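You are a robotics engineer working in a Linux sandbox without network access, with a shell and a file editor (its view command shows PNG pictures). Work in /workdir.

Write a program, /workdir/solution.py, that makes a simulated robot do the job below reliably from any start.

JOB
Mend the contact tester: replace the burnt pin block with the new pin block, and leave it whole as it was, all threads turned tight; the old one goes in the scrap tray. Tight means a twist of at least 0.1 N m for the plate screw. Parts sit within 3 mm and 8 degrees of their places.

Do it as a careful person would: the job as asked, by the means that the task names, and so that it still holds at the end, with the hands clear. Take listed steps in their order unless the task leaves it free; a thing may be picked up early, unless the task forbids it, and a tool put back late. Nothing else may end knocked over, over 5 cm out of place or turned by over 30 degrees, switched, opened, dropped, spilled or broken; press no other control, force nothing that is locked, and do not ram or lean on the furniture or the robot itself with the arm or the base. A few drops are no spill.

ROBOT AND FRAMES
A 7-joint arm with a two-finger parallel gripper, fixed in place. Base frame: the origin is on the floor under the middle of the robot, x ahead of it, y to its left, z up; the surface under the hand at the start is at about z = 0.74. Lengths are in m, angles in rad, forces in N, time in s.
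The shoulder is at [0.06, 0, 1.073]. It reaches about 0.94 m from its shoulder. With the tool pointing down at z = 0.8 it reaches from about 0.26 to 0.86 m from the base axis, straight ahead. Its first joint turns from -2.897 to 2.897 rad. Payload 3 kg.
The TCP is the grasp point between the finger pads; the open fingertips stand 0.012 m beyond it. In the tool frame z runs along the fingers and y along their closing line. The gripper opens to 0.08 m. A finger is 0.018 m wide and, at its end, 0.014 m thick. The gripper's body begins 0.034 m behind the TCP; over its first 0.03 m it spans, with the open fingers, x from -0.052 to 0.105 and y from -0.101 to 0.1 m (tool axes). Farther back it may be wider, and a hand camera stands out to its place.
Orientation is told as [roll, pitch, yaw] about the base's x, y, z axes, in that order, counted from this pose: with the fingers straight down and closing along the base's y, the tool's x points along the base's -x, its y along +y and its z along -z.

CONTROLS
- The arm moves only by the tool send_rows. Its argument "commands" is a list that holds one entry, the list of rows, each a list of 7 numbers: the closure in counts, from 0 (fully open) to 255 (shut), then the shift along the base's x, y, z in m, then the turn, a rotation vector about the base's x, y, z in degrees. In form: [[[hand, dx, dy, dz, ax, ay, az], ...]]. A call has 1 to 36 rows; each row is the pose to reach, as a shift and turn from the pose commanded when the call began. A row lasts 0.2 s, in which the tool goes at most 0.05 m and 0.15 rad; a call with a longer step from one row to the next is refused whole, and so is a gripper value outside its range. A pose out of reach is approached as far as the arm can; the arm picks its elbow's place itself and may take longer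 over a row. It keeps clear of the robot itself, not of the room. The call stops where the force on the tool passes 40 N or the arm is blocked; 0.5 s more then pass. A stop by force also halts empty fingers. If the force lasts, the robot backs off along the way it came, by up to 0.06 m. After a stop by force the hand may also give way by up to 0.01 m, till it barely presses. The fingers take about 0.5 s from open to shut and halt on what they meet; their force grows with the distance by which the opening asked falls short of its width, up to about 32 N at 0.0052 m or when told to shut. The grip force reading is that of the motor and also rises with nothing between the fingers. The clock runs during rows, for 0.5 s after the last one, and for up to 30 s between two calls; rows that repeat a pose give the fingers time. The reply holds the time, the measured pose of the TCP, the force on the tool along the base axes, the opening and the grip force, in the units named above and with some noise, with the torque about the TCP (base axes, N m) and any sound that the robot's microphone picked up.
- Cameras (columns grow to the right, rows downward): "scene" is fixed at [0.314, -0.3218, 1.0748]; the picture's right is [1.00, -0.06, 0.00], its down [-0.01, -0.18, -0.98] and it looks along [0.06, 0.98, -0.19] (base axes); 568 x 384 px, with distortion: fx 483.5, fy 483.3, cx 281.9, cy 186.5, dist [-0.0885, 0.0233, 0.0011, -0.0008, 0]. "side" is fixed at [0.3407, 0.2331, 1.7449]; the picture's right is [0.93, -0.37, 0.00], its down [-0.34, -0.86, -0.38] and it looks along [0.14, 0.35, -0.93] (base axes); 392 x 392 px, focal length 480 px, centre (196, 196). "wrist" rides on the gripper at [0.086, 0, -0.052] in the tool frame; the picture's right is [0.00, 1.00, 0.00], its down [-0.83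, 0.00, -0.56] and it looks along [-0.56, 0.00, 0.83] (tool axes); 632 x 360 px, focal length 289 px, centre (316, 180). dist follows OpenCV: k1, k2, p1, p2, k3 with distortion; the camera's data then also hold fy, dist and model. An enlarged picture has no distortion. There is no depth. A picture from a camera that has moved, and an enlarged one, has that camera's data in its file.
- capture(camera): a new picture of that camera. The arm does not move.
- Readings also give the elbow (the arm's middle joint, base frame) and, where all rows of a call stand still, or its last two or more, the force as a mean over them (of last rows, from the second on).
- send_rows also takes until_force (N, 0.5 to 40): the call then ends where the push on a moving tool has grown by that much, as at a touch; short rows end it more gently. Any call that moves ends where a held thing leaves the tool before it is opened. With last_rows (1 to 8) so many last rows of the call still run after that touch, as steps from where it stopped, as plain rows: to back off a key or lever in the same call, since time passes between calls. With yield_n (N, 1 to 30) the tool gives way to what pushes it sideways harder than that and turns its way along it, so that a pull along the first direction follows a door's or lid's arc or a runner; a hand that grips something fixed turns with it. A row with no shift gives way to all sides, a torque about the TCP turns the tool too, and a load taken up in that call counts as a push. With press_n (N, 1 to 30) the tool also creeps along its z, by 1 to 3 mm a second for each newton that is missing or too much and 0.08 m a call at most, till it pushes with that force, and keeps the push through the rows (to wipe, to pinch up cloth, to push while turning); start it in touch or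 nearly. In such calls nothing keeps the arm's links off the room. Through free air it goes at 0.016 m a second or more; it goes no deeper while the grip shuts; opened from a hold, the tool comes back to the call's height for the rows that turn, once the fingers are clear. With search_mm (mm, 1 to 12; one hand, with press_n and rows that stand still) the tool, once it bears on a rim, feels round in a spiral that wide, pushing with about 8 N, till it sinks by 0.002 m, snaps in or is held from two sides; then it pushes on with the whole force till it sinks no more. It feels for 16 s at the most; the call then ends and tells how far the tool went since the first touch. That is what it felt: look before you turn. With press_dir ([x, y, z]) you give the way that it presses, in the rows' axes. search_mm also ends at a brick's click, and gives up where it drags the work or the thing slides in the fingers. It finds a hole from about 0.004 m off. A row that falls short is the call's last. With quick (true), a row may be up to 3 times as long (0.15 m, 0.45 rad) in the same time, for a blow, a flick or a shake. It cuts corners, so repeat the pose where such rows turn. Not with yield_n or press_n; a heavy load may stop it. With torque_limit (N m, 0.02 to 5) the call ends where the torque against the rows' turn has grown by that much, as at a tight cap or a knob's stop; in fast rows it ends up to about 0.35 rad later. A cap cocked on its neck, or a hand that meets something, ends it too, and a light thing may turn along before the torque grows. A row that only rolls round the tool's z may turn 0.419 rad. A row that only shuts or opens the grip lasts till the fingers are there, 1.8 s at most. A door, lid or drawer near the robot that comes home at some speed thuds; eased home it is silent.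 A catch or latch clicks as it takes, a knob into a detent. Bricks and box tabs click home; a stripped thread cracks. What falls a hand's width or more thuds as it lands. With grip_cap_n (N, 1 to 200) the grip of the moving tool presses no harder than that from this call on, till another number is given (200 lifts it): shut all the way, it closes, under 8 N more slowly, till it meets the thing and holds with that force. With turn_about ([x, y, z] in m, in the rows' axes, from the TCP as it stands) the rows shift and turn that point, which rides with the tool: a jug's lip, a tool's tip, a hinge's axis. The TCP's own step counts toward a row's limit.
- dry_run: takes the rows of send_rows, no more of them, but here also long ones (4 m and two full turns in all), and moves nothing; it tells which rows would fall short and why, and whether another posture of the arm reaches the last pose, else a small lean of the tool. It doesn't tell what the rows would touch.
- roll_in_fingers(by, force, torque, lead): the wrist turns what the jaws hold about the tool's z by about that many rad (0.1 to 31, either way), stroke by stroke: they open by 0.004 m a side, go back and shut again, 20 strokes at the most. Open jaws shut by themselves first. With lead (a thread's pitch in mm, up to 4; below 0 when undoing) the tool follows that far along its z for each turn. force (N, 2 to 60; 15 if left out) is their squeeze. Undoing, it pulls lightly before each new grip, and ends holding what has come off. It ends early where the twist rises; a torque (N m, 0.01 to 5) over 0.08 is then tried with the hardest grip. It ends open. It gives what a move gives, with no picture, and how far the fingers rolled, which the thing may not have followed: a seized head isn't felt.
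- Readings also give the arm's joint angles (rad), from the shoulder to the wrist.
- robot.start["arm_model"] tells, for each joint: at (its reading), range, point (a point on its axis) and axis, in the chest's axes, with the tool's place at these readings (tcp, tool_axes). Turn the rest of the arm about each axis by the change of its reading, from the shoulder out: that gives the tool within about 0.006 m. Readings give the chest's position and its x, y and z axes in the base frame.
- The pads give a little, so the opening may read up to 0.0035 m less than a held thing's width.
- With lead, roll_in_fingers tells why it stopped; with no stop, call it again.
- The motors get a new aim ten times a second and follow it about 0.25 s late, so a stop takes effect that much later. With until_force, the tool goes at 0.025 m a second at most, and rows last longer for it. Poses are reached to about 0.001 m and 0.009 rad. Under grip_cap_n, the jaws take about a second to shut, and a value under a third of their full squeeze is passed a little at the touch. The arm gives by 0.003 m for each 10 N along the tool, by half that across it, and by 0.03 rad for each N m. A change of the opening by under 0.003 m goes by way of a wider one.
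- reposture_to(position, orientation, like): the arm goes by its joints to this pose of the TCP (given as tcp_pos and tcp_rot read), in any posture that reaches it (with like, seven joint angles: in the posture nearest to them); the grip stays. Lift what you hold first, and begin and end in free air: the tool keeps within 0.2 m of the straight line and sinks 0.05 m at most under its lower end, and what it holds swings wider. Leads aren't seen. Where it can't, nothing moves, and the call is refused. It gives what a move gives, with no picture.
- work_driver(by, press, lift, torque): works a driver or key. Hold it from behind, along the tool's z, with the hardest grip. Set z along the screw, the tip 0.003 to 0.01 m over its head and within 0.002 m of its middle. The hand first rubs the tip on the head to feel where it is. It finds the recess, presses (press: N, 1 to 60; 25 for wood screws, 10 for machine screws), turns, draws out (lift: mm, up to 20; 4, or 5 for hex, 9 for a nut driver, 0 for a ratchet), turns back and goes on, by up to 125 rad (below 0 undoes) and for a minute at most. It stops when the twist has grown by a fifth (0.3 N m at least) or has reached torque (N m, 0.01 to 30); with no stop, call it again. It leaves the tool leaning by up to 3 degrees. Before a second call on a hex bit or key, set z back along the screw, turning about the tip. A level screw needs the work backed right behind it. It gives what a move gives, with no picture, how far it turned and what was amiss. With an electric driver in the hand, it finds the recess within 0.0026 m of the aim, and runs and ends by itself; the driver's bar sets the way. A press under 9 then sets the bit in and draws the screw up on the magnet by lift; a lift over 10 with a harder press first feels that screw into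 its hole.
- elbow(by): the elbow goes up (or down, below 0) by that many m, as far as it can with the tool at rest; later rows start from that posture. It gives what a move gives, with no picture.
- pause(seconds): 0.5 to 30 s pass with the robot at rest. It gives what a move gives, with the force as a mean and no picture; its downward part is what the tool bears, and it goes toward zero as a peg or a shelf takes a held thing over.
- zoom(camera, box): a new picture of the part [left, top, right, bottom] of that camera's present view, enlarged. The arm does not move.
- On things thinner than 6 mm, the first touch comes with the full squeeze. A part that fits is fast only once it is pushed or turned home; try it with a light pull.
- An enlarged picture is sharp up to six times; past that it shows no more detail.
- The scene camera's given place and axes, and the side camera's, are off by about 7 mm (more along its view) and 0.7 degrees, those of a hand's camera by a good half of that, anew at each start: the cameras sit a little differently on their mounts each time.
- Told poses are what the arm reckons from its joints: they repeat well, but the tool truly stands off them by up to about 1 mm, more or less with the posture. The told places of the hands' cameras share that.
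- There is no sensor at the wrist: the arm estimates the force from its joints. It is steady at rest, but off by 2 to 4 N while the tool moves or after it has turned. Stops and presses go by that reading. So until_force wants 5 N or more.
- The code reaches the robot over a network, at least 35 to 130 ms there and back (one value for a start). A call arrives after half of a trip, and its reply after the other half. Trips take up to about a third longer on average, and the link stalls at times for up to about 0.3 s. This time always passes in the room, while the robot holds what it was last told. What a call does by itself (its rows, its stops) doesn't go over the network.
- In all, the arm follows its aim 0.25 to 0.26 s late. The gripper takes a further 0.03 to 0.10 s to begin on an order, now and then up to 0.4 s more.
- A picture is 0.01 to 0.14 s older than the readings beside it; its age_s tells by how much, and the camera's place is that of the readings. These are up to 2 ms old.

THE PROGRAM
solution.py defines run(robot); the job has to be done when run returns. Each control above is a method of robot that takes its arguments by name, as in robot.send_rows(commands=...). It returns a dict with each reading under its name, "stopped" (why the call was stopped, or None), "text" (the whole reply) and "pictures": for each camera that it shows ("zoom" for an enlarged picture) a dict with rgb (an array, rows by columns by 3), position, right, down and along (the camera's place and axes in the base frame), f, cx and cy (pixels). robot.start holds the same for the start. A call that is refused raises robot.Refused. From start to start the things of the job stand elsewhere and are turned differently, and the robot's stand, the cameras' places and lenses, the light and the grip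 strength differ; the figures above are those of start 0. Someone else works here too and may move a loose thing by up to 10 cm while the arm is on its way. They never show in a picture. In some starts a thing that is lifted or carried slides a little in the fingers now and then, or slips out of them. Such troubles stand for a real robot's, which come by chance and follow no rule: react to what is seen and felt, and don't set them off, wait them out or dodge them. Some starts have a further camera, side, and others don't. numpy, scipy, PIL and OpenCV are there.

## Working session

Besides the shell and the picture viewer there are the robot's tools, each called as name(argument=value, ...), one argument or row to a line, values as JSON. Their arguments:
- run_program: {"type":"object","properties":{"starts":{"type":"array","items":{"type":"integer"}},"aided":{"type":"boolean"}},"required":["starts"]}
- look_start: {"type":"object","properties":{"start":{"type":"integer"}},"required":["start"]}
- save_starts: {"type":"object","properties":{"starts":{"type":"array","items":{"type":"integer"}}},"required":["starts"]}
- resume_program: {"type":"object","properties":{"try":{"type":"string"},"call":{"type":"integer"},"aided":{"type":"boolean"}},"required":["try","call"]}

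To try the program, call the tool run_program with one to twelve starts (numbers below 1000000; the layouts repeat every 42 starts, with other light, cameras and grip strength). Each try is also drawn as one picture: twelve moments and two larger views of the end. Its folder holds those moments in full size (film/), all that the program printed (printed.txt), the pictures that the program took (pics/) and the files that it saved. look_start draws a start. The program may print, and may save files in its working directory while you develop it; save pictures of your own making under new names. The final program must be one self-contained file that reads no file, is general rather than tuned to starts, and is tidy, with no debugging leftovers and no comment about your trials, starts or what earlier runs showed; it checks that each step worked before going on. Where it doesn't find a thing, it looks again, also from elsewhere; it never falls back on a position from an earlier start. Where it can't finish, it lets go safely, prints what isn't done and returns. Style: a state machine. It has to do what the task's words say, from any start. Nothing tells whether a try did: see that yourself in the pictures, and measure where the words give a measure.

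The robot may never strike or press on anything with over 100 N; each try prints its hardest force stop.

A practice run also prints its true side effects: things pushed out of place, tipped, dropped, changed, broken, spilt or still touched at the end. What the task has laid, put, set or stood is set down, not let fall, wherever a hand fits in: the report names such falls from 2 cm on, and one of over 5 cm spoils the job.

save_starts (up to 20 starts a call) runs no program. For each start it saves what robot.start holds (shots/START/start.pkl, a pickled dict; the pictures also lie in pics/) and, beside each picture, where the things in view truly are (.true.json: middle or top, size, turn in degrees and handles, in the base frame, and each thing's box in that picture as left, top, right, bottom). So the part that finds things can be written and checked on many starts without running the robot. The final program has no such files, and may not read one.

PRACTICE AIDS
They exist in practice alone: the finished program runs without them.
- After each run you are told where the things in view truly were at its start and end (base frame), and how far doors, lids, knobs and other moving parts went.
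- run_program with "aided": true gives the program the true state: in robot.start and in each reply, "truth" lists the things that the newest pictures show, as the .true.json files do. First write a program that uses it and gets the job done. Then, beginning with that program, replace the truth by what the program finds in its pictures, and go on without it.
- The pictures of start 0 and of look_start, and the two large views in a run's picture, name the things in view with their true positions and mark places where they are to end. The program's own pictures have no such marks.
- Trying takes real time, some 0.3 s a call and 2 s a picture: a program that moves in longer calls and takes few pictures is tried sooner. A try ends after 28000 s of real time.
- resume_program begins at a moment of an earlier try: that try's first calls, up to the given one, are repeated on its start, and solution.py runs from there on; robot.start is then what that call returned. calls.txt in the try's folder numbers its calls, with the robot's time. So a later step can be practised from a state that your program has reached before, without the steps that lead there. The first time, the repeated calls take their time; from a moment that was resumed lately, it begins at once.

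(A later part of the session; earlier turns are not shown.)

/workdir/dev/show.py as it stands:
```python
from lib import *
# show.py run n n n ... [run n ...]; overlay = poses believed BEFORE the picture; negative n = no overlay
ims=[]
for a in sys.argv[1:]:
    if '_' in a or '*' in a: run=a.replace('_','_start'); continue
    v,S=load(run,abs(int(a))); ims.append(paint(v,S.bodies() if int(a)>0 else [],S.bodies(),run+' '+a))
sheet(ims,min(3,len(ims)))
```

run_program(
  starts=[0,1,2,5,6,16,3,7,8,9,17,18],
  aided=true,
)

```text
start 0: the program ran to its end; ended at 1674 s after 772 calls; force stops 0; side effects: none; picture: runs/033_start0/film.png
truly, at the start (base frame, m): new pin block middle [0.287, 0.607, 0.758], turned 144.0 degrees; keeper plate middle [0.514, 0.578, 0.8], turned -45.0 degrees; brass spacer middle [0.463, 0.629, 0.811], turned -45.0 degrees; brass spacer middle [0.565, 0.527, 0.811], turned -45.0 degrees; nest plate middle [0.514, 0.578, 0.831], turned -45.0 degrees; burnt pin block middle [0.53, 0.561, 0.798], turned -45.0 degrees; scrap tray top [0.613, 0.394, 0.744], turned -49.0 degrees
truly, at the end (base frame, m): new pin block middle [0.531, 0.561, 0.798], turned 136.0 degrees; keeper plate middle [0.514, 0.578, 0.8], turned -45.0 degrees; brass spacer middle [0.463, 0.629, 0.811], turned -45.0 degrees; brass spacer middle [0.565, 0.527, 0.811], turned -45.0 degrees; nest plate middle [0.515, 0.578, 0.83], turned -45.0 degrees; plate screw middle [0.463, 0.629, 0.822], turned 3.0 degrees; plate screw middle [0.565, 0.527, 0.822], turned 91.0 degrees; burnt pin block middle [0.614, 0.395, 0.762], turned -139.0 degrees; scrap tray top [0.613, 0.394, 0.744], turned -49.0 degrees; electric cross screwdriver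 middle [0.707, 0.487, 0.899], turned -37.0 degrees; way bar (green end pushed in: it drives in; red: o middle [0.704, 0.482, 0.849], slid to 0.005 (shut -0.005, open 0.005); scrap tray middle [0.613, 0.394, 0.752], turned -49.0 degrees; electric cross screwdriver shaft middle [0.707, 0.485, 0.795], turned to 1808.5 degrees (shut 0.0, open 360.0); cross screwdriver middle [0.768, 0.423, 0.841], turned -45.0 degrees; screw stand middle [0.397, 0.737, 0.749], turned -45.0 degrees
truly, parts that move: way bar (green end pushed in: it drives in; red: o slides from -5 (shut) to 5 (open) mm: 5 at the start, -5 to 5 on the way, 5 at the end; electric cross screwdriver shaft turns from 0 (shut) to 360 (open) degrees: 0 at the start, 0 to 7654.5 on the way, 1808.5 at the end
EXPERIMENT drop("keeper",.09,0,False)
Trying to set the driver to drive in: the electric driver does not stay turned in its rack.
Trying to set the driver to drive in: the electric driver does not stay turned in its rack.
Trying to take off the nest plate, the spacers and the keeper plate: the keeper plate is no longer in the fingers.
Trying to take off the nest plate, the spacers and the keeper plate: there is no way to handle the keeper plate as it is.
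Trying to fit the new pin block, the keeper plate, the spacers and the nest plate: the fingers did not close on the keeper plate.
Trying to fit the new pin block, the keeper plate, the spacers and the nest plate: the keeper plate is no longer in the fingers.
The contact tester is mended.
sim 1674 real 1576 cpu 107 pics 155

start 1: the program ran to its end; ended at 1158 s after 574 calls; force stops 1, the hardest at 40 N; side effects: none; picture: runs/033_start1/film.png
truly, at the start (base frame, m): new pin block middle [0.348, 0.459, 0.758], turned -174.0 degrees; keeper plate middle [0.585, 0.507, 0.8], turned -45.0 degrees; brass spacer middle [0.534, 0.558, 0.811], turned -45.0 degrees; nest plate middle [0.585, 0.507, 0.831], turned -45.0 degrees; plate screw middle [0.636, 0.456, 0.822], turned -45.0 degrees; burnt pin block middle [0.601, 0.491, 0.798], turned -45.0 degrees; scrap tray top [0.684, 0.323, 0.744], turned -49.0 degrees
truly, at the end (base frame, m): new pin block middle [0.348, 0.459, 0.758], turned -174.0 degrees; keeper plate middle [0.48, 0.372, 0.744], turned -45.0 degrees; brass spacer middle [0.337, 0.542, 0.747], turned 0.0 degrees; brass spacer middle [0.592, 0.26, 0.747], turned -45.0 degrees; nest plate middle [0.408, 0.303, 0.752], turned -45.0 degrees; plate screw middle [0.358, 0.353, 0.75], turned -48.0 degrees; plate screw middle [0.459, 0.252, 0.75], turned -102.0 degrees; burnt pin block middle [0.684, 0.323, 0.762], turned -139.0 degrees; scrap tray top [0.684, 0.323, 0.744], turned -49.0 degrees; electric cross screwdriver middle [0.781, 0.414, 0.899], turned 142.0 degrees; leaflet middle [0.669, 0.732, 0.873], turned -44.0 degrees; way bar (green end pushed in: it drives in; red: o middle [0.782, 0.418, 0.848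], slid to 0.005 (shut -0.005, open 0.005); screw stand middle [0.468, 0.666, 0.749], turned -45.0 degrees; electric cross screwdriver shaft middle [0.778, 0.414, 0.795], turned to 8709.0 degrees (shut 0.0, open 360.0); cross screwdriver middle [0.838, 0.353, 0.841], turned -45.0 degrees; scrap tray middle [0.684, 0.323, 0.752], turned -49.0 degrees
truly, parts that move: way bar (green end pushed in: it drives in; red: o slides from -5 (shut) to 5 (open) mm: 5 at the start, -5 to 5 on the way, 5 at the end; electric cross screwdriver shaft turns from 0 (shut) to 360 (open) degrees: 0 at the start, 0 to 8709 on the way, 8709 at the end
EXPERIMENT drop("keeper",.18,0,False)
Trying to take off the nest plate, the spacers and the keeper plate: the keeper plate is no longer in the fingers.
Trying to put the burnt pin block in the scrap tray: the burnt pin block is not to be seen.
Trying to put the burnt pin block in the scrap tray: the burnt pin block is not to be seen.
Trying to put the burnt pin block in the scrap tray: the burnt pin block is not to be seen.
Trying to put the burnt pin block in the scrap tray: the burnt pin block is not to be seen.
Trying to put the burnt pin block in the scrap tray: the burnt pin block is not to be seen.
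Trying to put the burnt pin block in the scrap tray: the burnt pin block is not to be seen.
Not done: put the burnt pin block in the scrap tray; fit the new pin block, the keeper plate, the spacers and the nest plate; see that the screws stand in their threads; tighten the plate screws; put the driver back as it stood; inspect the work.
sim 1155 real 1177 cpu 253 pics 266

start 2: the program ran to its end; ended at 1005 s after 462 calls; force stops 0; side effects: none; picture: runs/033_start2/film.png
truly, at the start (base frame, m): new pin block middle [0.378, 0.622, 0.758], turned -88.0 degrees; keeper plate middle [0.549, 0.613, 0.8], turned -45.0 degrees; brass spacer middle [0.499, 0.664, 0.811], turned -45.0 degrees; nest plate middle [0.549, 0.613, 0.831], turned -45.0 degrees; plate screw middle [0.6, 0.562, 0.822], turned -45.0 degrees; burnt pin block middle [0.566, 0.596, 0.798], turned -45.0 degrees; scrap tray top [0.648, 0.429, 0.744], turned -49.0 degrees
truly, at the end (base frame, m): new pin block middle [0.567, 0.596, 0.798], turned -45.0 degrees; keeper plate middle [0.549, 0.613, 0.8], turned -45.0 degrees; brass spacer middle [0.499, 0.664, 0.811], turned -45.0 degrees; nest plate middle [0.55, 0.613, 0.83], turned -45.0 degrees; plate screw middle [0.499, 0.664, 0.822], turned -80.0 degrees; plate screw middle [0.6, 0.562, 0.822], turned -149.0 degrees; burnt pin block middle [0.649, 0.429, 0.762], turned -138.0 degrees; scrap tray top [0.648, 0.429, 0.744], turned -49.0 degrees; electric cross screwdriver middle [0.742, 0.516, 0.899], turned -44.0 degrees; way bar (green end pushed in: it drives in; red: o middle [0.739, 0.514, 0.848], slid to 0.005 (shut -0.005, open 0.005); scrap tray middle [0.648, 0.429, 0.752], turned -49.0 degrees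; cross screwdriver middle [0.803, 0.458, 0.841], turned -45.0 degrees; screw stand middle [0.433, 0.772, 0.749], turned -45.0 degrees
truly, parts that move: way bar (green end pushed in: it drives in; red: o slides from -5 (shut) to 5 (open) mm: 5 at the start, -5 to 5 on the way, 5 at the end; electric cross screwdriver shaft turns from 0 (shut) to 360 (open) degrees: 0 at the start, 0 to 8020.5 on the way, 2720.1 at the end
EXPERIMENT drop("keeper",.27,0,False)
Trying to take off the nest plate, the spacers and the keeper plate: the keeper plate is no longer in the fingers.
The contact tester is mended.
sim 1005 real 910 cpu 67 pics 109

start 5: the program ran to its end; ended at 864 s after 412 calls; force stops 4, the hardest at 40 N; side effects: none; picture: runs/033_start5/film.png
truly, at the start (base frame, m): new pin block middle [0.675, 0.515, 0.758], turned 125.0 degrees; keeper plate middle [0.549, 0.472, 0.8], turned -45.0 degrees; brass spacer middle [0.499, 0.523, 0.811], turned -45.0 degrees; nest plate middle [0.549, 0.472, 0.831], turned -45.0 degrees; plate screw middle [0.499, 0.523, 0.822], turned -45.0 degrees; burnt pin block middle [0.566, 0.455, 0.798], turned -45.0 degrees; scrap tray top [0.648, 0.288, 0.744], turned -49.0 degrees; screw stand middle [0.433, 0.631, 0.749], turned -45.0 degrees
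truly, at the end (base frame, m): new pin block middle [0.566, 0.455, 0.798], turned 136.0 degrees; keeper plate middle [0.549, 0.471, 0.8], turned -45.0 degrees; brass spacer middle [0.498, 0.523, 0.811], turned -45.0 degrees; nest plate middle [0.549, 0.472, 0.83], turned -45.0 degrees; plate screw middle [0.499, 0.523, 0.822], turned -72.0 degrees; plate screw middle [0.6, 0.421, 0.822], turned 20.0 degrees; burnt pin block middle [0.648, 0.288, 0.762], turned -139.0 degrees; scrap tray top [0.648, 0.288, 0.744], turned -49.0 degrees; electric cross screwdriver middle [0.743, 0.379, 0.899], turned -45.0 degrees; way bar (green end pushed in: it drives in; red: o middle [0.739, 0.375, 0.849], slid to 0.005 (shut -0.005, open 0.005); scrap tray middle [0.648, 0.288, 0.752], turned -49.0 degrees; electric cross screwdriver shaft middle [0.742, 0.378, 0.795], turned to 1197.9 degrees (shut 0.0, open 360.0); cross screwdriver middle [0.803, 0.317, 0.841], turned -45.0 degrees; screw stand middle [0.433, 0.631, 0.749], turned -45.0 degrees
truly, parts that move: way bar (green end pushed in: it drives in; red: o slides from -5 (shut) to 5 (open) mm: 5 at the start, -5 to 5 on the way, 5 at the end; electric cross screwdriver shaft turns from 0 (shut) to 360 (open) degrees: 0 at the start, 0 to 7905.8 on the way, 1197.9 at the end
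EXPERIMENT drop("keeper",.35,0,False)
Trying to take off the nest plate, the spacers and the keeper plate: the keeper plate is no longer in the fingers.
Trying to inspect the work: a plate screw is not to be seen.
The contact tester is mended.
sim 864 real 795 cpu 48 pics 95

start 6: the program ran to its end; ended at 1002 s after 454 calls; force stops 0; side effects: none; picture: runs/033_start6/film.png
truly, at the start (base frame, m): new pin block middle [0.406, 0.649, 0.758], turned 167.0 degrees; keeper plate middle [0.549, 0.613, 0.8], turned -45.0 degrees; brass spacer middle [0.499, 0.664, 0.811], turned -45.0 degrees; nest plate middle [0.549, 0.613, 0.831], turned -45.0 degrees; plate screw middle [0.499, 0.664, 0.822], turned -45.0 degrees; burnt pin block middle [0.566, 0.596, 0.798], turned -45.0 degrees; scrap tray top [0.648, 0.429, 0.744], turned -49.0 degrees
truly, at the end (base frame, m): new pin block middle [0.566, 0.597, 0.798], turned -45.0 degrees; keeper plate middle [0.55, 0.613, 0.8], turned -45.0 degrees; brass spacer middle [0.499, 0.664, 0.811], turned 46.0 degrees; nest plate middle [0.55, 0.614, 0.83], turned -45.0 degrees; plate screw middle [0.499, 0.664, 0.822], turned 33.0 degrees; plate screw middle [0.6, 0.562, 0.822], turned -179.0 degrees; burnt pin block middle [0.649, 0.43, 0.762], turned -140.0 degrees; scrap tray top [0.648, 0.429, 0.744], turned -49.0 degrees; electric cross screwdriver middle [0.743, 0.52, 0.899], turned -45.0 degrees; way bar (green end pushed in: it drives in; red: o middle [0.739, 0.517, 0.849], slid to 0.005 (shut -0.005, open 0.005); scrap tray middle [0.648, 0.429, 0.752], turned -49.0 degrees; electric cross screwdriver shaft middle [0.742, 0.52, 0.795], turned to 2474.6 degrees (shut 0.0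, open 360.0); cross screwdriver middle [0.803, 0.458, 0.841], turned -45.0 degrees; screw stand middle [0.433, 0.772, 0.749], turned -45.0 degrees
truly, parts that move: way bar (green end pushed in: it drives in; red: o slides from -5 (shut) to 5 (open) mm: 5 at the start, -5 to 5 on the way, 5 at the end; electric cross screwdriver shaft turns from 0 (shut) to 360 (open) degrees: 0 at the start, -0.1 to 8149.8 on the way, 2474.6 at the end
EXPERIMENT drop("keeper",.41,0,False)
Trying to take off the nest plate, the spacers and the keeper plate: the keeper plate is no longer in the fingers.
The contact tester is mended.
sim 1002 real 915 cpu 60 pics 103

start 16: the program ran to its end; ended at 1086 s after 492 calls; force stops 2, the hardest at 40 N; side effects: none; picture: runs/033_start16/film.png
truly, at the start (base frame, m): new pin block middle [0.249, 0.778, 0.758], turned 135.0 degrees; keeper plate middle [0.514, 0.648, 0.8], turned -45.0 degrees; brass spacer middle [0.463, 0.699, 0.811], turned -45.0 degrees; nest plate middle [0.514, 0.648, 0.831], turned -45.0 degrees; plate screw middle [0.463, 0.699, 0.822], turned -45.0 degrees; burnt pin block middle [0.531, 0.632, 0.798], turned -45.0 degrees; scrap tray top [0.613, 0.465, 0.744], turned -49.0 degrees
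truly, at the end (base frame, m): new pin block middle [0.53, 0.632, 0.798], turned 135.0 degrees; keeper plate middle [0.514, 0.648, 0.8], turned -45.0 degrees; brass spacer middle [0.463, 0.7, 0.811], turned -46.0 degrees; nest plate middle [0.514, 0.648, 0.83], turned -45.0 degrees; plate screw middle [0.463, 0.699, 0.822], turned -146.0 degrees; plate screw middle [0.565, 0.598, 0.822], turned -22.0 degrees; burnt pin block middle [0.613, 0.465, 0.762], turned -139.0 degrees; scrap tray top [0.613, 0.465, 0.744], turned -49.0 degrees; electric cross screwdriver middle [0.707, 0.553, 0.899], turned -45.0 degrees; way bar (green end pushed in: it drives in; red: o middle [0.703, 0.55, 0.848], slid to 0.005 (shut -0.005, open 0.005); scrap tray middle [0.613, 0.465, 0.752], turned -49.0 degrees; electric cross screwdriver shaft middle [0.707, 0.554, 0.795], turned to 2834.1 degrees (shut 0.0, open 360.0); cross screwdriver middle [0.768, 0.494, 0.841], turned -45.0 degrees; screw stand middle [0.397, 0.808, 0.749], turned -45.0 degrees
truly, parts that move: way bar (green end pushed in: it drives in; red: o slides from -5 (shut) to 5 (open) mm: 5 at the start, -5 to 5 on the way, 5 at the end; electric cross screwdriver shaft turns from 0 (shut) to 360 (open) degrees: 0 at the start, 0 to 8488.9 on the way, 2834.1 at the end
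EXPERIMENT drop("keeper",.53,0,False)
Trying to take off the nest plate, the spacers and the keeper plate: the keeper plate is no longer in the fingers.
Trying to take off the nest plate, the spacers and the keeper plate: the keeper plate is no longer in the fingers.
Trying to take off the nest plate, the spacers and the keeper plate: there is no way to handle the keeper plate as it is.
The contact tester is mended.
sim 1086 real 1074 cpu 100 pics 112

start 3: the program ran to its end; ended at 364 s after 172 calls; force stops 0; side effects: none; picture: runs/033_start3/film.png
truly, at the start (base frame, m): new pin block middle [0.302, 0.466, 0.758], turned -41.0 degrees; keeper plate middle [0.479, 0.542, 0.8], turned -45.0 degrees; brass spacer middle [0.428, 0.593, 0.811], turned -45.0 degrees; nest plate middle [0.479, 0.542, 0.831], turned -45.0 degrees; burnt pin block middle [0.495, 0.526, 0.798], turned -45.0 degrees; scrap tray top [0.404, 0.453, 0.744], turned 22.0 degrees
truly, at the end (base frame, m): new pin block middle [0.283, 0.458, 0.758], turned -53.0 degrees; keeper plate middle [0.479, 0.543, 0.8], turned -45.0 degrees; brass spacer middle [0.428, 0.593, 0.811], turned -45.0 degrees; brass spacer middle [0.529, 0.491, 0.811], turned -45.0 degrees; nest plate middle [0.362, 0.463, 0.762], turned -57.0 degrees; plate screw middle [0.29, 0.484, 0.744], turned 61.0 degrees; plate screw middle [0.467, 0.396, 0.744], turned 177.0 degrees; burnt pin block middle [0.495, 0.526, 0.798], turned -45.0 degrees; scrap tray top [0.39, 0.435, 0.744], turned 23.0 degrees; electric cross screwdriver middle [0.669, 0.448, 0.899], turned -45.0 degrees; way bar (green end pushed in: it drives in; red: o middle [0.667, 0.445, 0.848], slid to 0.005 (shut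 -0.005, open 0.005); cross screwdriver middle [0.732, 0.388, 0.841], turned -45.0 degrees; electric cross screwdriver shaft middle [0.671, 0.449, 0.795], turned to 7638.4 degrees (shut 0.0, open 360.0); leaflet middle [0.653, 0.762, 0.873], turned -49.0 degrees; scrap tray middle [0.39, 0.435, 0.752], turned 23.0 degrees
truly, parts that move: way bar (green end pushed in: it drives in; red: o slides from -5 (shut) to 5 (open) mm: 5 at the start, -5 to 5 on the way, 5 at the end; electric cross screwdriver shaft turns from 0 (shut) to 360 (open) degrees: 0 at the start, 0 to 7638.4 on the way, 7638.4 at the end
EXPERIMENT drop("nest",.07)
Trying to take off the nest plate, the spacers and the keeper plate: the nest plate is no longer in the fingers.
Trying to take off the nest plate, the spacers and the keeper plate: there is no way to handle the nest plate as it is.
Trying to push a part out into the open: there is no way to get at the nest plate.
Trying to push a part out into the open: there is no way to get at the nest plate.
Trying to push a part out into the open: there is no way to get at the nest plate.
Trying to push a part out into the open: there is no way to get at the nest plate.
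Not done: take off the nest plate, the spacers and the keeper plate; put the burnt pin block in the scrap tray; fit the new pin block, the keeper plate, the spacers and the nest plate; see that the screws stand in their threads; tighten the plate screws; put the driver back as it stood; inspect the work.
sim 364 real 389 cpu 42 pics 49

start 7: the program ran to its end; ended at 355 s after 173 calls; force stops 0; side effects: none; picture: runs/033_start7/film.png
truly, at the start (base frame, m): new pin block middle [0.43, 0.639, 0.758], turned -157.0 degrees; keeper plate middle [0.514, 0.436, 0.8], turned -45.0 degrees; brass spacer middle [0.463, 0.487, 0.811], turned -45.0 degrees; nest plate middle [0.514, 0.436, 0.831], turned -45.0 degrees; burnt pin block middle [0.531, 0.42, 0.798], turned -45.0 degrees; scrap tray top [0.491, 0.32, 0.744], turned 143.0 degrees; scrap tray middle [0.491, 0.32, 0.752], turned 143.0 degrees
truly, at the end (base frame, m): new pin block middle [0.43, 0.639, 0.758], turned -157.0 degrees; keeper plate middle [0.514, 0.436, 0.8], turned -45.0 degrees; brass spacer middle [0.463, 0.487, 0.811], turned -45.0 degrees; brass spacer middle [0.565, 0.386, 0.811], turned -45.0 degrees; nest plate middle [0.433, 0.321, 0.762], turned -18.0 degrees; plate screw middle [0.397, 0.372, 0.744], turned 111.0 degrees; plate screw middle [0.506, 0.315, 0.754], turned -145.0 degrees; burnt pin block middle [0.531, 0.42, 0.798], turned -45.0 degrees; scrap tray top [0.491, 0.32, 0.744], turned 141.0 degrees; electric cross screwdriver middle [0.707, 0.341, 0.899], turned -53.0 degrees; way bar (green end pushed in: it drives in; red: o middle [0.703, 0.339, 0.848], slid to 0.005 (shut -0.005, open 0.005); cross screwdriver middle [0.768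, 0.282, 0.841], turned -45.0 degrees; electric cross screwdriver shaft middle [0.707, 0.342, 0.795], turned to 7173.2 degrees (shut 0.0, open 360.0); scrap tray middle [0.491, 0.32, 0.752], turned 141.0 degrees; leaflet middle [0.617, 0.733, 0.873], turned -43.0 degrees
truly, parts that move: way bar (green end pushed in: it drives in; red: o slides from -5 (shut) to 5 (open) mm: 5 at the start, -5 to 5 on the way, 5 at the end; electric cross screwdriver shaft turns from 0 (shut) to 360 (open) degrees: 0 at the start, 0 to 7173.2 on the way, 7173.2 at the end
EXPERIMENT drop("nest",.13)
Trying to take off the nest plate, the spacers and the keeper plate: the nest plate is no longer in the fingers.
Trying to take off the nest plate, the spacers and the keeper plate: there is no way to handle the nest plate as it is.
Trying to push a part out into the open: there is no way to get at the nest plate.
Trying to push a part out into the open: there is no way to get at the nest plate.
Trying to push a part out into the open: there is no way to get at the nest plate.
Trying to push a part out into the open: there is no way to get at the nest plate.
Not done: take off the nest plate, the spacers and the keeper plate; put the burnt pin block in the scrap tray; fit the new pin block, the keeper plate, the spacers and the nest plate; see that the screws stand in their threads; tighten the plate screws; put the driver back as it stood; inspect the work.
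sim 355 real 365 cpu 36 pics 46

start 8: the program ran to its end; ended at 1435 s after 704 calls; force stops 0; side effects: none; picture: runs/033_start8/film.png
truly, at the start (base frame, m): new pin block middle [0.421, 0.548, 0.758], turned -162.0 degrees; keeper plate middle [0.514, 0.578, 0.8], turned -45.0 degrees; brass spacer middle [0.463, 0.629, 0.811], turned -45.0 degrees; nest plate middle [0.514, 0.578, 0.831], turned -45.0 degrees; plate screw middle [0.463, 0.629, 0.822], turned -45.0 degrees; plate screw middle [0.565, 0.527, 0.822], turned -45.0 degrees; burnt pin block middle [0.531, 0.561, 0.798], turned -45.0 degrees; scrap tray top [0.613, 0.394, 0.744], turned -49.0 degrees; electric cross screwdriver middle [0.706, 0.483, 0.899], turned -45.0 degrees
truly, at the end (base frame, m): new pin block middle [0.352, 0.557, 0.752], turned 62.0 degrees; keeper plate middle [0.515, 0.578, 0.8], turned -45.0 degrees; brass spacer middle [0.463, 0.629, 0.811], turned -45.0 degrees; nest plate middle [0.514, 0.578, 0.831], turned -45.0 degrees; scrap tray top [0.613, 0.394, 0.744], turned -49.0 degrees; screw stand middle [0.397, 0.737, 0.749], turned -45.0 degrees; scrap tray middle [0.613, 0.394, 0.752], turned -49.0 degrees; way bar (green end pushed in: it drives in; red: o middle [0.71, 0.49, 0.848], slid to 0.005 (shut -0.005, open 0.005); electric cross screwdriver middle [0.707, 0.488, 0.899], turned 136.0 degrees; leaflet middle [0.645, 0.873, 0.873], turned -43.0 degrees; cross screwdriver middle [0.768, 0.423, 0.841], turned -45.0 degrees
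truly, parts that move: way bar (green end pushed in: it drives in; red: o slides from -5 (shut) to 5 (open) mm: 5 at the start, -5 to 5 on the way, 5 at the end; electric cross screwdriver shaft turns from 0 (shut) to 360 (open) degrees: 0 at the start, 0 to 8929.3 on the way, 8929.3 at the end
EXPERIMENT drop("nest",.18)
Trying to take off the nest plate, the spacers and the keeper plate: the nest plate is no longer in the fingers.
Trying to put a fallen screw back into the nest plate: the fallen screw is not to be seen.
Trying to put a fallen screw back into the nest plate: the fallen screw is not to be seen.
Trying to put a fallen screw back into the nest plate: the fallen screw is not to be seen.
Trying to put a fallen screw back into the nest plate: the fallen screw is not to be seen.
Trying to put a fallen screw back into the nest plate: the fallen screw is not to be seen.
Trying to put a fallen screw back into the nest plate: the fallen screw is not to be seen.
Not done: see that the screws stand in their threads; tighten the plate screws; put the driver back as it stood; inspect the work.
sim 1435 real 1508 cpu 222 pics 308

start 9: the program ran to its end; ended at 434 s after 209 calls; force stops 0; side effects: none; picture: runs/033_start9/film.png
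truly, at the start (base frame, m): new pin block middle [0.389, 0.492, 0.758], turned 17.0 degrees; keeper plate middle [0.479, 0.613, 0.8], turned -45.0 degrees; brass spacer middle [0.428, 0.664, 0.811], turned -45.0 degrees; nest plate middle [0.479, 0.613, 0.831], turned -45.0 degrees; plate screw middle [0.428, 0.664, 0.822], turned -45.0 degrees; plate screw middle [0.53, 0.562, 0.822], turned -45.0 degrees; burnt pin block middle [0.495, 0.596, 0.798], turned -45.0 degrees; scrap tray top [0.578, 0.429, 0.744], turned -49.0 degrees; electric cross screwdriver middle [0.671, 0.519, 0.899], turned -45.0 degrees; scrap tray middle [0.578, 0.429, 0.752], turned -49.0 degrees; way bar (green end pushed in: it drives in; red: o middle [0.667, 0.515, 0.848], slid to 0.005 (shut -0.005, open 0.005)
truly, at the end (base frame, m): new pin block middle [0.282, 0.388, 0.752], turned -68.0 degrees; keeper plate middle [0.479, 0.613, 0.8], turned -45.0 degrees; brass spacer middle [0.428, 0.664, 0.811], turned -45.0 degrees; brass spacer middle [0.53, 0.562, 0.811], turned -45.0 degrees; nest plate middle [0.346, 0.49, 0.75], turned -43.0 degrees; plate screw middle [0.33, 0.562, 0.744], turned 134.0 degrees; plate screw middle [0.449, 0.49, 0.744], turned 160.0 degrees; burnt pin block middle [0.495, 0.596, 0.798], turned -45.0 degrees; scrap tray top [0.578, 0.429, 0.744], turned -49.0 degrees; electric cross screwdriver middle [0.673, 0.518, 0.899], turned 60.0 degrees; way bar (green end pushed in: it drives in; red: o middle [0.677, 0.516, 0.848], slid to 0.005 (shut -0.005, open 0.005); cross screwdriver middle [0.732, 0.458, 0.841], turned -45.0 degrees; electric cross screwdriver shaft middle [0.672, 0.519, 0.795], turned to 8119.1 degrees (shut 0.0, open 360.0);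 scrap tray middle [0.578, 0.429, 0.752], turned -49.0 degrees; leaflet middle [0.516, 0.834, 0.873], turned -39.0 degrees
truly, parts that move: way bar (green end pushed in: it drives in; red: o slides from -5 (shut) to 5 (open) mm: 5 at the start, -5 to 5 on the way, 5 at the end; electric cross screwdriver shaft turns from 0 (shut) to 360 (open) degrees: 0 at the start, 0 to 8119.2 on the way, 8119.1 at the end
EXPERIMENT drop("nest",.23)
Trying to take off the nest plate, the spacers and the keeper plate: the nest plate is no longer in the fingers.
Trying to take off the nest plate, the spacers and the keeper plate: the nest plate is not to be seen.
Trying to take off the nest plate, the spacers and the keeper plate: there is no way to handle the nest plate as it is.
Trying to push a part out into the open: there is no way to get at the nest plate.
Trying to push a part out into the open: there is no way to get at the nest plate.
Trying to push a part out into the open: there is no way to get at the nest plate.
Not done: take off the nest plate, the spacers and the keeper plate; put the burnt pin block in the scrap tray; fit the new pin block, the keeper plate, the spacers and the nest plate; see that the screws stand in their threads; tighten the plate screws; put the driver back as it stood; inspect the work.
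sim 434 real 460 cpu 61 pics 61

start 17: the program ran to its end; ended at 398 s after 186 calls; force stops 0; side effects: none; picture: runs/033_start17/film.png
truly, at the start (base frame, m): new pin block middle [0.374, 0.468, 0.758], turned -58.0 degrees; keeper plate middle [0.443, 0.578, 0.8], turned -45.0 degrees; brass spacer middle [0.392, 0.629, 0.811], turned -45.0 degrees; nest plate middle [0.443, 0.578, 0.831], turned -45.0 degrees; burnt pin block middle [0.46, 0.561, 0.798], turned -45.0 degrees; scrap tray top [0.542, 0.394, 0.744], turned -49.0 degrees
truly, at the end (base frame, m): new pin block middle [0.376, 0.465, 0.758], turned -59.0 degrees; keeper plate middle [0.443, 0.578, 0.8], turned -45.0 degrees; brass spacer middle [0.392, 0.629, 0.811], turned -45.0 degrees; brass spacer middle [0.494, 0.527, 0.811], turned -45.0 degrees; nest plate middle [0.353, 0.495, 0.763], turned -27.0 degrees; plate screw middle [0.285, 0.524, 0.75], turned 24.0 degrees; plate screw middle [0.347, 0.377, 0.744], turned -108.0 degrees; burnt pin block middle [0.46, 0.561, 0.798], turned -45.0 degrees; scrap tray top [0.542, 0.394, 0.744], turned -49.0 degrees; electric cross screwdriver middle [0.634, 0.483, 0.899], turned -45.0 degrees; way bar (green end pushed in: it drives in; red: o middle [0.631, 0.48, 0.848], slid to 0.005 (shut -0.005, open 0.005); cross screwdriver middle [0.697, 0.423, 0.841], turned -45.0 degrees; electric cross screwdriver shaft middle [0.636, 0.484, 0.795], turned to 7840.9 degrees (shut 0.0, open 360.0); scrap tray middle [0.542, 0.394, 0.752], turned -49.0 degrees; leaflet middle [0.728, 0.752, 0.873], turned -46.0 degrees
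truly, parts that move: way bar (green end pushed in: it drives in; red: o slides from -5 (shut) to 5 (open) mm: 5 at the start, -5 to 5 on the way, 5 at the end; electric cross screwdriver shaft turns from 0 (shut) to 360 (open) degrees: 0 at the start, -0.1 to 7841 on the way, 7840.9 at the end
EXPERIMENT drop("nest",.28)
Trying to take off the nest plate, the spacers and the keeper plate: the nest plate is no longer in the fingers.
Trying to take off the nest plate, the spacers and the keeper plate: the nest plate is not to be seen.
Trying to take off the nest plate, the spacers and the keeper plate: there is no way to handle the nest plate as it is.
Trying to push a part out into the open: there is no way to get at the nest plate.
Trying to push a part out into the open: there is no way to get at the nest plate.
Trying to push a part out into the open: there is no way to get at the nest plate.
Not done: take off the nest plate, the spacers and the keeper plate; put the burnt pin block in the scrap tray; fit the new pin block, the keeper plate, the spacers and the nest plate; see that the screws stand in their threads; tighten the plate screws; put the driver back as it stood; inspect the work.
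sim 398 real 405 cpu 52 pics 53

start 18: the program ran to its end; ended at 682 s after 283 calls; force stops 0; side effects: none; picture: runs/033_start18/film.png
truly, at the start (base frame, m): new pin block middle [0.564, 0.65, 0.758], turned -91.0 degrees; keeper plate middle [0.514, 0.578, 0.8], turned -45.0 degrees; brass spacer middle [0.463, 0.629, 0.811], turned -45.0 degrees; nest plate middle [0.514, 0.578, 0.831], turned -45.0 degrees; plate screw middle [0.463, 0.629, 0.822], turned -45.0 degrees; plate screw middle [0.565, 0.527, 0.822], turned -45.0 degrees; burnt pin block middle [0.53, 0.561, 0.798], turned -45.0 degrees; scrap tray top [0.613, 0.394, 0.744], turned -49.0 degrees; scrap tray middle [0.613, 0.394, 0.752], turned -49.0 degrees; electric cross screwdriver middle [0.706, 0.484, 0.899], turned -45.0 degrees; way bar (green end pushed in: it drives in; red: o middle [0.703, 0.48, 0.848], slid to 0.005 (shut -0.005, open 0.005); cross screwdriver middle [0.768, 0.423, 0.841], turned -45.0 degrees
truly, at the end (base frame, m): new pin block middle [0.564, 0.65, 0.758], turned -91.0 degrees; keeper plate middle [0.514, 0.578, 0.8], turned -45.0 degrees; brass spacer middle [0.463, 0.629, 0.811], turned -45.0 degrees; nest plate middle [0.514, 0.577, 0.831], turned -45.0 degrees; plate screw middle [0.465, 0.616, 0.837], turned 172.0 degrees; plate screw middle [0.565, 0.527, 0.828], turned 98.0 degrees; burnt pin block middle [0.53, 0.561, 0.798], turned -45.0 degrees; scrap tray top [0.613, 0.394, 0.744], turned -49.0 degrees; electric cross screwdriver middle [0.709, 0.483, 0.899], turned 68.0 degrees; way bar (green end pushed in: it drives in; red: o middle [0.713, 0.482, 0.848], slid to 0.005 (shut -0.005, open 0.005); cross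 screwdriver middle [0.768, 0.423, 0.841], turned -45.0 degrees; electric cross screwdriver shaft middle [0.707, 0.484, 0.795], turned to 8009.1 degrees (shut 0.0, open 360.0); scrap tray middle [0.613, 0.394, 0.752], turned -49.0 degrees; leaflet middle [0.765, 0.712, 0.873], turned -49.0 degrees
truly, parts that move: way bar (green end pushed in: it drives in; red: o slides from -5 (shut) to 5 (open) mm: 5 at the start, -5 to 5 on the way, 5 at the end; electric cross screwdriver shaft turns from 0 (shut) to 360 (open) degrees: 0 at the start, 0 to 8009.2 on the way, 8009.1 at the end
EXPERIMENT drop("nest",.36)
Trying to take off the nest plate, the spacers and the keeper plate: the nest plate is no longer in the fingers.
Trying to take off the nest plate, the spacers and the keeper plate: there is no way to handle the nest plate as it is.
Trying to put a fallen screw back into the nest plate: there is no way to handle the fallen screw as it is.
Trying to push a part out into the open: there is no way to get at the fallen screw.
Trying to push a part out into the open: there is no way to get at the fallen screw.
Trying to push a part out into the open: there is no way to get at the fallen screw.
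Trying to push a part out into the open: there is no way to get at the fallen screw.
Trying to push a part out into the open: there is no way to get at the fallen screw.
Not done: see that the screws stand in their threads; tighten the plate screws; put the driver back as it stood; inspect the work.
sim 682 real 791 cpu 198 pics 75
```

```bash
cd /workdir; ./L 033_1 'burnt|RUN|RIGHT|tray|SETB' | sed -n 1,45p | cut -c1-110; ./L 033_0 'LOCATE|CHOOSE|STATE|SETB' | sed -n 9,50p | cut -c1-130; ./L 033_5 'screw head|SETB' | tail -8
```

```text
 8.6 FIT 3 scrap tray 0.74 [199.5 -62.4 1.9] y175.9 l[0. 0.]
 37.8 FIT 11 scrap tray 1.00 [199.9 -60.8 1.6] y176.0 l[0. 0.]
 37.8 FIT 11 scrap tray 0.58 [204.3 -68.4 1.6] y-93.9 l[0. 0.]
 68.3 RIGHT_WAY_ROUND ('0.83', '[-133.7 -201.6 0. ] y-129.5 l[ 0.9 -0.8]')
 307.0 RUN ('HUNT 0.72', '[ 19.6 -269.6 -0.3] y0.4 l[-0.3 0.5]') cpu9.8
 330.4 RIGHT_WAY_ROUND ('0.77', '[ 19.7 -269.8 -0.1] y0.0 l[ 0.1 -0. ]')
 428.4 SETBACK the keeper plate is no longer in the fingers
 441.9 RUN ('HUNT 0.86', '[ 9.8 -35.3 48.6] y1.1 l[33.8 0.7]') cpu10.9
 466.4 RIGHT_WAY_ROUND ('1.00', '[ 9.5 -35.4 48.3] y1.1 l[23.7 0.4]')
 505.1 FIT 71 burnt pin block 0.68 [23.3 -0.2 40. ] y-0.7 l[0. 0.]
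 524.0 FIT 72 scrap tray 0.63 [200.6 -60.6 1.6] y176.0 l[0. 0.]
 524.0 FIT 73 burnt pin block 0.78 [200.1 -62. 64.3] y-94.0 l[ 1.1 -0.4]
 524.0 HOLD burnt pin block [0.7 0. 0.3] [ 0.1 2. -0.1] origin [1.4 0. 0.3]
 532.8 LOWER ('burnt pin block', '[201.3 -60.6 5.2] y-94.0 l[-0. -0.1]')
 538.8 FIT 74 burnt pin block 0.52 [200.2 -61.2 5.6] y-94.0 l[0. 0.]
 549.9 RUN ('HUNT 0.71', '[200.8 -59.8 4.4] y86.1 l[ 1.7 -0.8]') cpu5.1
 570.3 RIGHT_WAY_ROUND ('0.72', '[200.9 -59.6 3.7] y85.5 l[ 0.8 -1.8]')
 575.2 FIT 81 burnt pin block 0.54 [101.5 136. 1.6] y165.5 l[0. 0.]
 575.2 FIT 81 burnt pin block 0.54 [ 98.7 146.2 13.6] y-13.2 l[20.6 87.6]
 575.2 FIT 81 burnt pin block 0.38 [100.7 140.6 19.6] y66.5 l[35.8 82.6]
 575.2 FIT 81 burnt pin block 0.00 [-92. 99.8 1.6] y116.2 l[0. 0.]
 575.2 FIT 81 burnt pin block 0.29 [-109.8 125. 13.6] y15.1 l[-23.5 86.9]
 575.2 FIT 81 burnt pin block 0.27 [-93. 126.8 19.6] y-77.5 l[ 19.5 -87.9]
 575.2 FIT 81 burnt pin block 0.00 [-41.4 107.6 1.6] y101.8 l[0. 0.]
 575.2 FIT 81 burnt pin block 0.00 [-58.9 109.1 13.6] y-78.0 l[88. 18.6]
 575.2 FIT 81 burnt pin block 0.00 [-27.4 90.5 19.6] y-171.3 l[-89. -13.6]
 575.2 FIT 81 burnt pin block 0.36 [173.6 -57.7 1.6] y168.2 l[0. 0.]
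 575.2 FIT 81 burnt pin block 0.46 [175.8 -41.3 13.6] y-177.8 l[ 3.5 -89.9]
 575.2 FIT 81 burnt pin block 0.29 [155.9 -54.6 19.6] y77.6 l[19.3 87.9]
 575.2 FIT 81 burnt pin block 0.00 [191.3 33.4 1.6] y64.3 l[0. 0.]
 575.2 FIT 81 burnt pin block 0.00 [184.8 25. 13.6] y92.2 l[-89.9 -3.4]
 575.2 FIT 81 burnt pin block 0.00 [180.4 33.3 19.6] y176.0 l[-89.8 6.4]
 575.2 FIT 82 burnt pin block 0.41 [102.8 142.3 1.6] y167.9 l[0. 0.]
 575.2 FIT 83 burnt pin block 0.37 [ 98.5 146.1 13.6] y-12.1 l[18.9 88. ]
 575.2 FIT 84 burnt pin block 0.34 [173.5 -42.9 13.6] y-179.5 l[ 0.7 -90. ]
 581.4 FIT 85 burnt pin block 0.36 [-118.5 -201.5 1.6] y59.6 l[0. 0.]
 581.4 FIT 85 burnt pin block 0.38 [-132.7 -206.1 13.6] y56.8 l[-75.3 49.2]
 581.4 FIT 85 burnt pin block 0.18 [-132. -202.8 19.6] y130.7 l[-58.6 68.3]
 581.4 FIT 85 burnt pin block 0.11 [ 61.3 -160.1 1.6] y72.2 l[0. 0.]
 581.4 FIT 85 burnt pin block 0.00 [ 55.7 -168.3 13.6] y89.7 l[-90. 0.5]
 581.4 FIT 85 burnt pin block 0.25 [ 51.5 -170.5 19.6] y161.2 l[-85.2 29. ]
 581.4 FIT 85 burnt pin block 0.23 [ 10.7 -252.5 1.6] y93.6 l[0. 0.]
 581.4 FIT 85 burnt pin block 0.17 [ -11.3 -242.5 13.6] y102.6 l[-87.8 -19.6]
 581.4 FIT 85 burnt pin block 0.18 [ 4.1 -257.1 19.6] y179.0 l[-90. 1.5]
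 581.4 FIT 85 burnt pin block 0.45 [ -60.9 -258. 1.6] y-178.5 l[0. 0.]
 148.7 UNDO_SCREWS => STATE STOW_DRIVER
 178.4 STOW_DRIVER => STATE CHECK_LOOSE
 183.9 CHECK_LOOSE => STATE SET_TO_DRIVE
 189.8 LOCATE ('[203.2 70.4 6.2] y-165.6 l[0. 0.3]', None, '[202.8 69.9 -0.5] y0.0 l[0. 0.]')
 189.8 CHOOSE_GRASP (array([ 0., 0., 199.]), (179.0), (19.0), 'w42 p14 a0 k0')
 218.8 LOCATE ('[203.3 69.7 6.1] y90.6 l[-0.7 -0.8]', 'green', '[202.8 70. -0.5] y0.0 l[0. 0.]')
 218.8 CHOOSE_GRASP (array([ 0., 0., 199.]), (0.0), (27.0), 'w42 p14 a0 k0')
 250.2 LOCATE ('[202. 69.9 6.1] y-172.3 l[-0.6 1. ]', None, '[202.6 69.8 -0.5] y0.0 l[0. 0.]')
 250.2 CHOOSE_GRASP (array([ 0., 0., 199.]), (179.0), (24.0), 'w42 p14 a0 k0')
 279.4 LOCATE ('[202.9 69.8 6.1] y90.2 l[-0.6 -0.1]', 'green', '[202.8 69.9 -0.5] y0.0 l[0. 0.]')
 279.4 CHOOSE_GRASP (array([ 0., 0., 199.]), (0.0), (27.0), 'w42 p14 a0 k0')
 310.2 LOCATE ('[203.2 70.9 5.9] y-172.1 l[1.1 0.2]', None, '[202.8 69.8 -0.5] y-0.0 l[0. 0.]')
 310.2 CHOOSE_GRASP (array([ 0., 0., 199.]), (179.0), (19.0), 'w42 p14 a0 k0')
 339.7 LOCATE ('[203.4 69.2 6. ] y90.1 l[-1.1 -1. ]', 'green', '[202.6 69.9 -0.5] y0.1 l[0. 0.]')
 339.7 CHOOSE_GRASP (array([ 0., 0., 199.]), (0.0), (27.0), 'w42 p14 a0 k0')
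 371.1 LOCATE ('[202.7 70.2 6.1] y-172.7 l[-0.5 0.5]', None, '[202.6 69.9 -0.5] y0.0 l[0. 0.]')
 371.1 CHOOSE_GRASP (array([ 0., 0., 199.]), (179.0), (24.0), 'w42 p14 a0 k0')
 400.4 LOCATE ('[203.5 70.1 6.1] y89.8 l[ 0.2 -1. ]', 'green', '[202.6 70. -0.5] y0.0 l[0. 0.]')
 400.4 CHOOSE_GRASP (array([ 0., 0., 199.]), (0.0), (27.0), 'w42 p14 a0 k0')
 424.3 SETBACK the electric driver does not stay turned in its rack
 431.5 LOCATE ('[203.1 70.4 6.3] y-172.2 l[-0.1 0.2]', None, '[202.8 70. -0.5] y0.1 l[0. 0.]')
 431.5 CHOOSE_GRASP (array([ 0., 0., 199.]), (179.0), (19.0), 'w42 p14 a0 k0')
 460.6 LOCATE ('[202.7 70.2 6.2] y90.3 l[-0.4 -0. ]', 'green', '[202.7 70.1 -0.5] y0.0 l[0. 0.]') cpu1.1
 460.6 CHOOSE_GRASP (array([ 0., 0., 199.]), (0.0), (27.0), 'w42 p14 a0 k0')
 493.0 LOCATE ('[201.7 70.1 6.2] y-172.5 l[-0.6 1.2]', None, '[202.6 70. -0.5] y0.1 l[0. 0.]')
 493.0 CHOOSE_GRASP (array([ 0., 0., 199.]), (179.0), (35.0), 'w42 p14 a0 k0')
 522.4 LOCATE ('[203.2 69.1 6.1] y90.6 l[-1.2 -0.2]', 'green', '[202.6 69.8 -0.5] y0.0 l[0. 0.]')
 522.4 CHOOSE_GRASP (array([ 0., 0., 199.]), (0.0), (27.0), 'w42 p14 a0 k0')
 553.5 LOCATE ('[202.7 71.1 6.1] y-172.2 l[1. 0.4]', None, '[202.5 70.1 -0.5] y0.0 l[0. 0.]')
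 553.5 CHOOSE_GRASP (array([ 0., 0., 199.]), (179.0), (19.0), 'w42 p14 a0 k0')
 582.2 LOCATE ('[203.6 69.8 6.1] y90.6 l[-0.4 -1. ]', 'green', '[202.7 69.9 -0.5] y0.0 l[0. 0.]')
 582.2 CHOOSE_GRASP (array([ 0., 0., 199.]), (0.0), (27.0), 'w42 p14 a0 k0')
 613.2 LOCATE ('[203.4 69.4 6.2] y-172.9 l[-1.1 -0.6]', None, '[202.9 70. -0.5] y0.0 l[0. 0.]')
 613.2 CHOOSE_GRASP (array([ 0., 0., 199.]), (179.0), (27.0), 'w42 p14 a0 k0')
 642.2 LOCATE ('[203.5 70. 6. ] y90.0 l[-0.3 -1. ]', 'green', '[202.7 69.9 -0.5] y0.0 l[0. 0.]')
 642.2 CHOOSE_GRASP (array([ 0., 0., 199.]), (0.0), (27.0), 'w42 p14 a0 k0')
 665.7 SETBACK the electric driver does not stay turned in its rack
 672.9 LOCATE ('[203.1 71. 6.1] y-172.5 l[ 1.2 -0.8]', None, '[202.5 70.1 -0.5] y0.0 l[0. 0.]')
 672.9 CHOOSE_GRASP (array([ 0., 0., 199.]), (179.0), (19.0), 'w42 p14 a0 k0')
 701.7 LOCATE ('[203.2 69.3 6.1] y90.0 l[-1.1 -0.2]', 'green', '[202.6 70. -0.5] y0.0 l[0. 0.]')
 701.7 CHOOSE_GRASP (array([ 0., 0., 199.]), (0.0), (27.0), 'w42 p14 a0 k0')
 732.7 LOCATE ('[203.2 71.4 6. ] y-172.9 l[ 1.2 -0.8]', None, '[202.6 70.1 -0.5] y0.0 l[0. 0.]')
 696.5 FIT 77 screw head 0.82 [-71. 0.5 94. ] y0.0 l[0. 0.]
 699.1 FIT 78 screw head 0.70 [72.2 -0. 95.1] y0.0 l[0. 0.]
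 701.1 FIT 79 screw head 0.75 [-71.9 -0. 95.4] y0.0 l[0. 0.]
 851.6 FIT 89 screw head 0.11 [72. -0. 88.5] y0.0 l[0. 0.]
 853.8 FIT 90 screw head 0.29 [72.1 0.1 88.4] y0.0 l[0. 0.]
 853.8 SETBACK a plate screw is not to be seen
 856.0 FIT 91 screw head 0.68 [72.3 -0. 89. ] y0.0 l[0. 0.]
 858.0 FIT 92 screw head 0.66 [-71.7 -0. 88.9] y0.0 l[0. 0.]
```

```bash
cd /workdir/dev; python show.py 033_5 -89 -90 -91 033_1 -74 72 -78; cd ..; ./M 033_5 845 858
```

```text
 845.9 [253.9 -18.5 268.3] y119.8 l[20.6 12. ] F [-1. -1.9 -0.2] T0.11 o79.9 
 845.9 PIC 87 f289 bias [ 0.5 0. -0.3]
 845.9 > [151.6 -18.5 267.9] y60.0 l[ 20.6 -11.9] 11 gap80
 848.8 [151.5 -19.1 268.4] y59.9 l[ 20.7 -11.8] F [ 0.8 1.7 -0.1] T0.06 o79.9 
 848.8 PIC 88 f289 bias [0.4 0.7 0.1]
 848.8 FIT 87 driver rack 0.93 [204.3 68.5 0.4] y-0.0 l[0. 0.]
 848.8 FIT 88 driver rack 0.90 [202.8 69.8 0.4] y0.1 l[0. 0.]
 848.8 FIT 88 electric driver 0.86 [203.4 70.8 6.3] y89.5 l[-0.6 -0.1]
 848.8 LOCATE ('[203.1 70. 6.1] y89.8 l[-0.9 -0. ]', 'red', '[202.9 69.7 0.4] y0.1 l[0. 0.]')
 848.8 RETURN_DRIVER => STATE INSPECT cpu2.5
 848.8 > [ 72. -32.4 168.5] y90.0 l[25.8 0. ] 7 gap80
 851.6 [ 71.5 -32.4 168.2] y90.0 l[25.9 0.1] F [-0.2 -1. 0.2] T0.26 o79.9 
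 851.6 PIC 89 f655 bias [0.5 0. 0.3]
 851.6 FIT 89 screw head 0.11 [72. -0. 88.5] y0.0 l[0. 0.]
 851.6 > [ 88.2 -28. 168.5] y120.0 l[22.3 12.9] 7 gap80
 853.8 [ 88.9 -28. 168.3] y120.0 l[22.2 12.9] F [-0.7 -2.7 -1.2] T0.21 o79.9 
 853.8 PIC 90 f657 bias [0.4 0.4 0.2]
 853.8 FIT 90 screw head 0.29 [72.1 0.1 88.4] y0.0 l[0. 0.]
 853.8 SCREW_HEAD False
 853.8 TRUE head [-72.4 0.4 82.4] t0 y-72.0 [71.2 -0.5 82.4] t0 y20.0
 853.8 SETBACK a plate screw is not to be seen
 853.8 > [ 72. -32.4 168.5] y90.0 l[25.8 0. ] 7 gap80
 856.0 [ 72.3 -32. 168.5] y90.0 l[26. 0.2] F [-1.5 0. 0.8] T0.04 o79.9 
 856.0 PIC 91 f655 bias [0.1 0.5 0.4]
 856.0 FIT 91 screw head 0.68 [72.3 -0. 89. ] y0.0 l[0. 0.]
 856.0 SCREW_HEAD [ 0.3 -0. 1. ]
 856.0 TRUE head [-72.4 0.4 82.4] t0 y-72.0 [71.2 -0.5 82.4] t0 y20.0
 856.0 > [-72. -32.4 168.5] y90.0 l[25.8 0. ] 6 gap80
 858.0 [-72.5 -32.5 168.8] y90.1 l[25.9 0.2] F [-0.6 0. -0.1] T0.16 o79.9 
 858.0 PIC 92 f657 bias [ 0.4 0.1 -0.1]
 858.0 FIT 92 screw head 0.66 [-71.7 -0. 88.9] y0.0 l[0. 0.]
 858.0 SCREW_HEAD [ 0.3 -0. 0.9]
 858.0 TRUE head [-72.4 0.4 82.4] t0 y-72.0
 858.0 > [200.3 -42.9 180.6] y90.0 l[-19.2 0. ] 10 gap80
```

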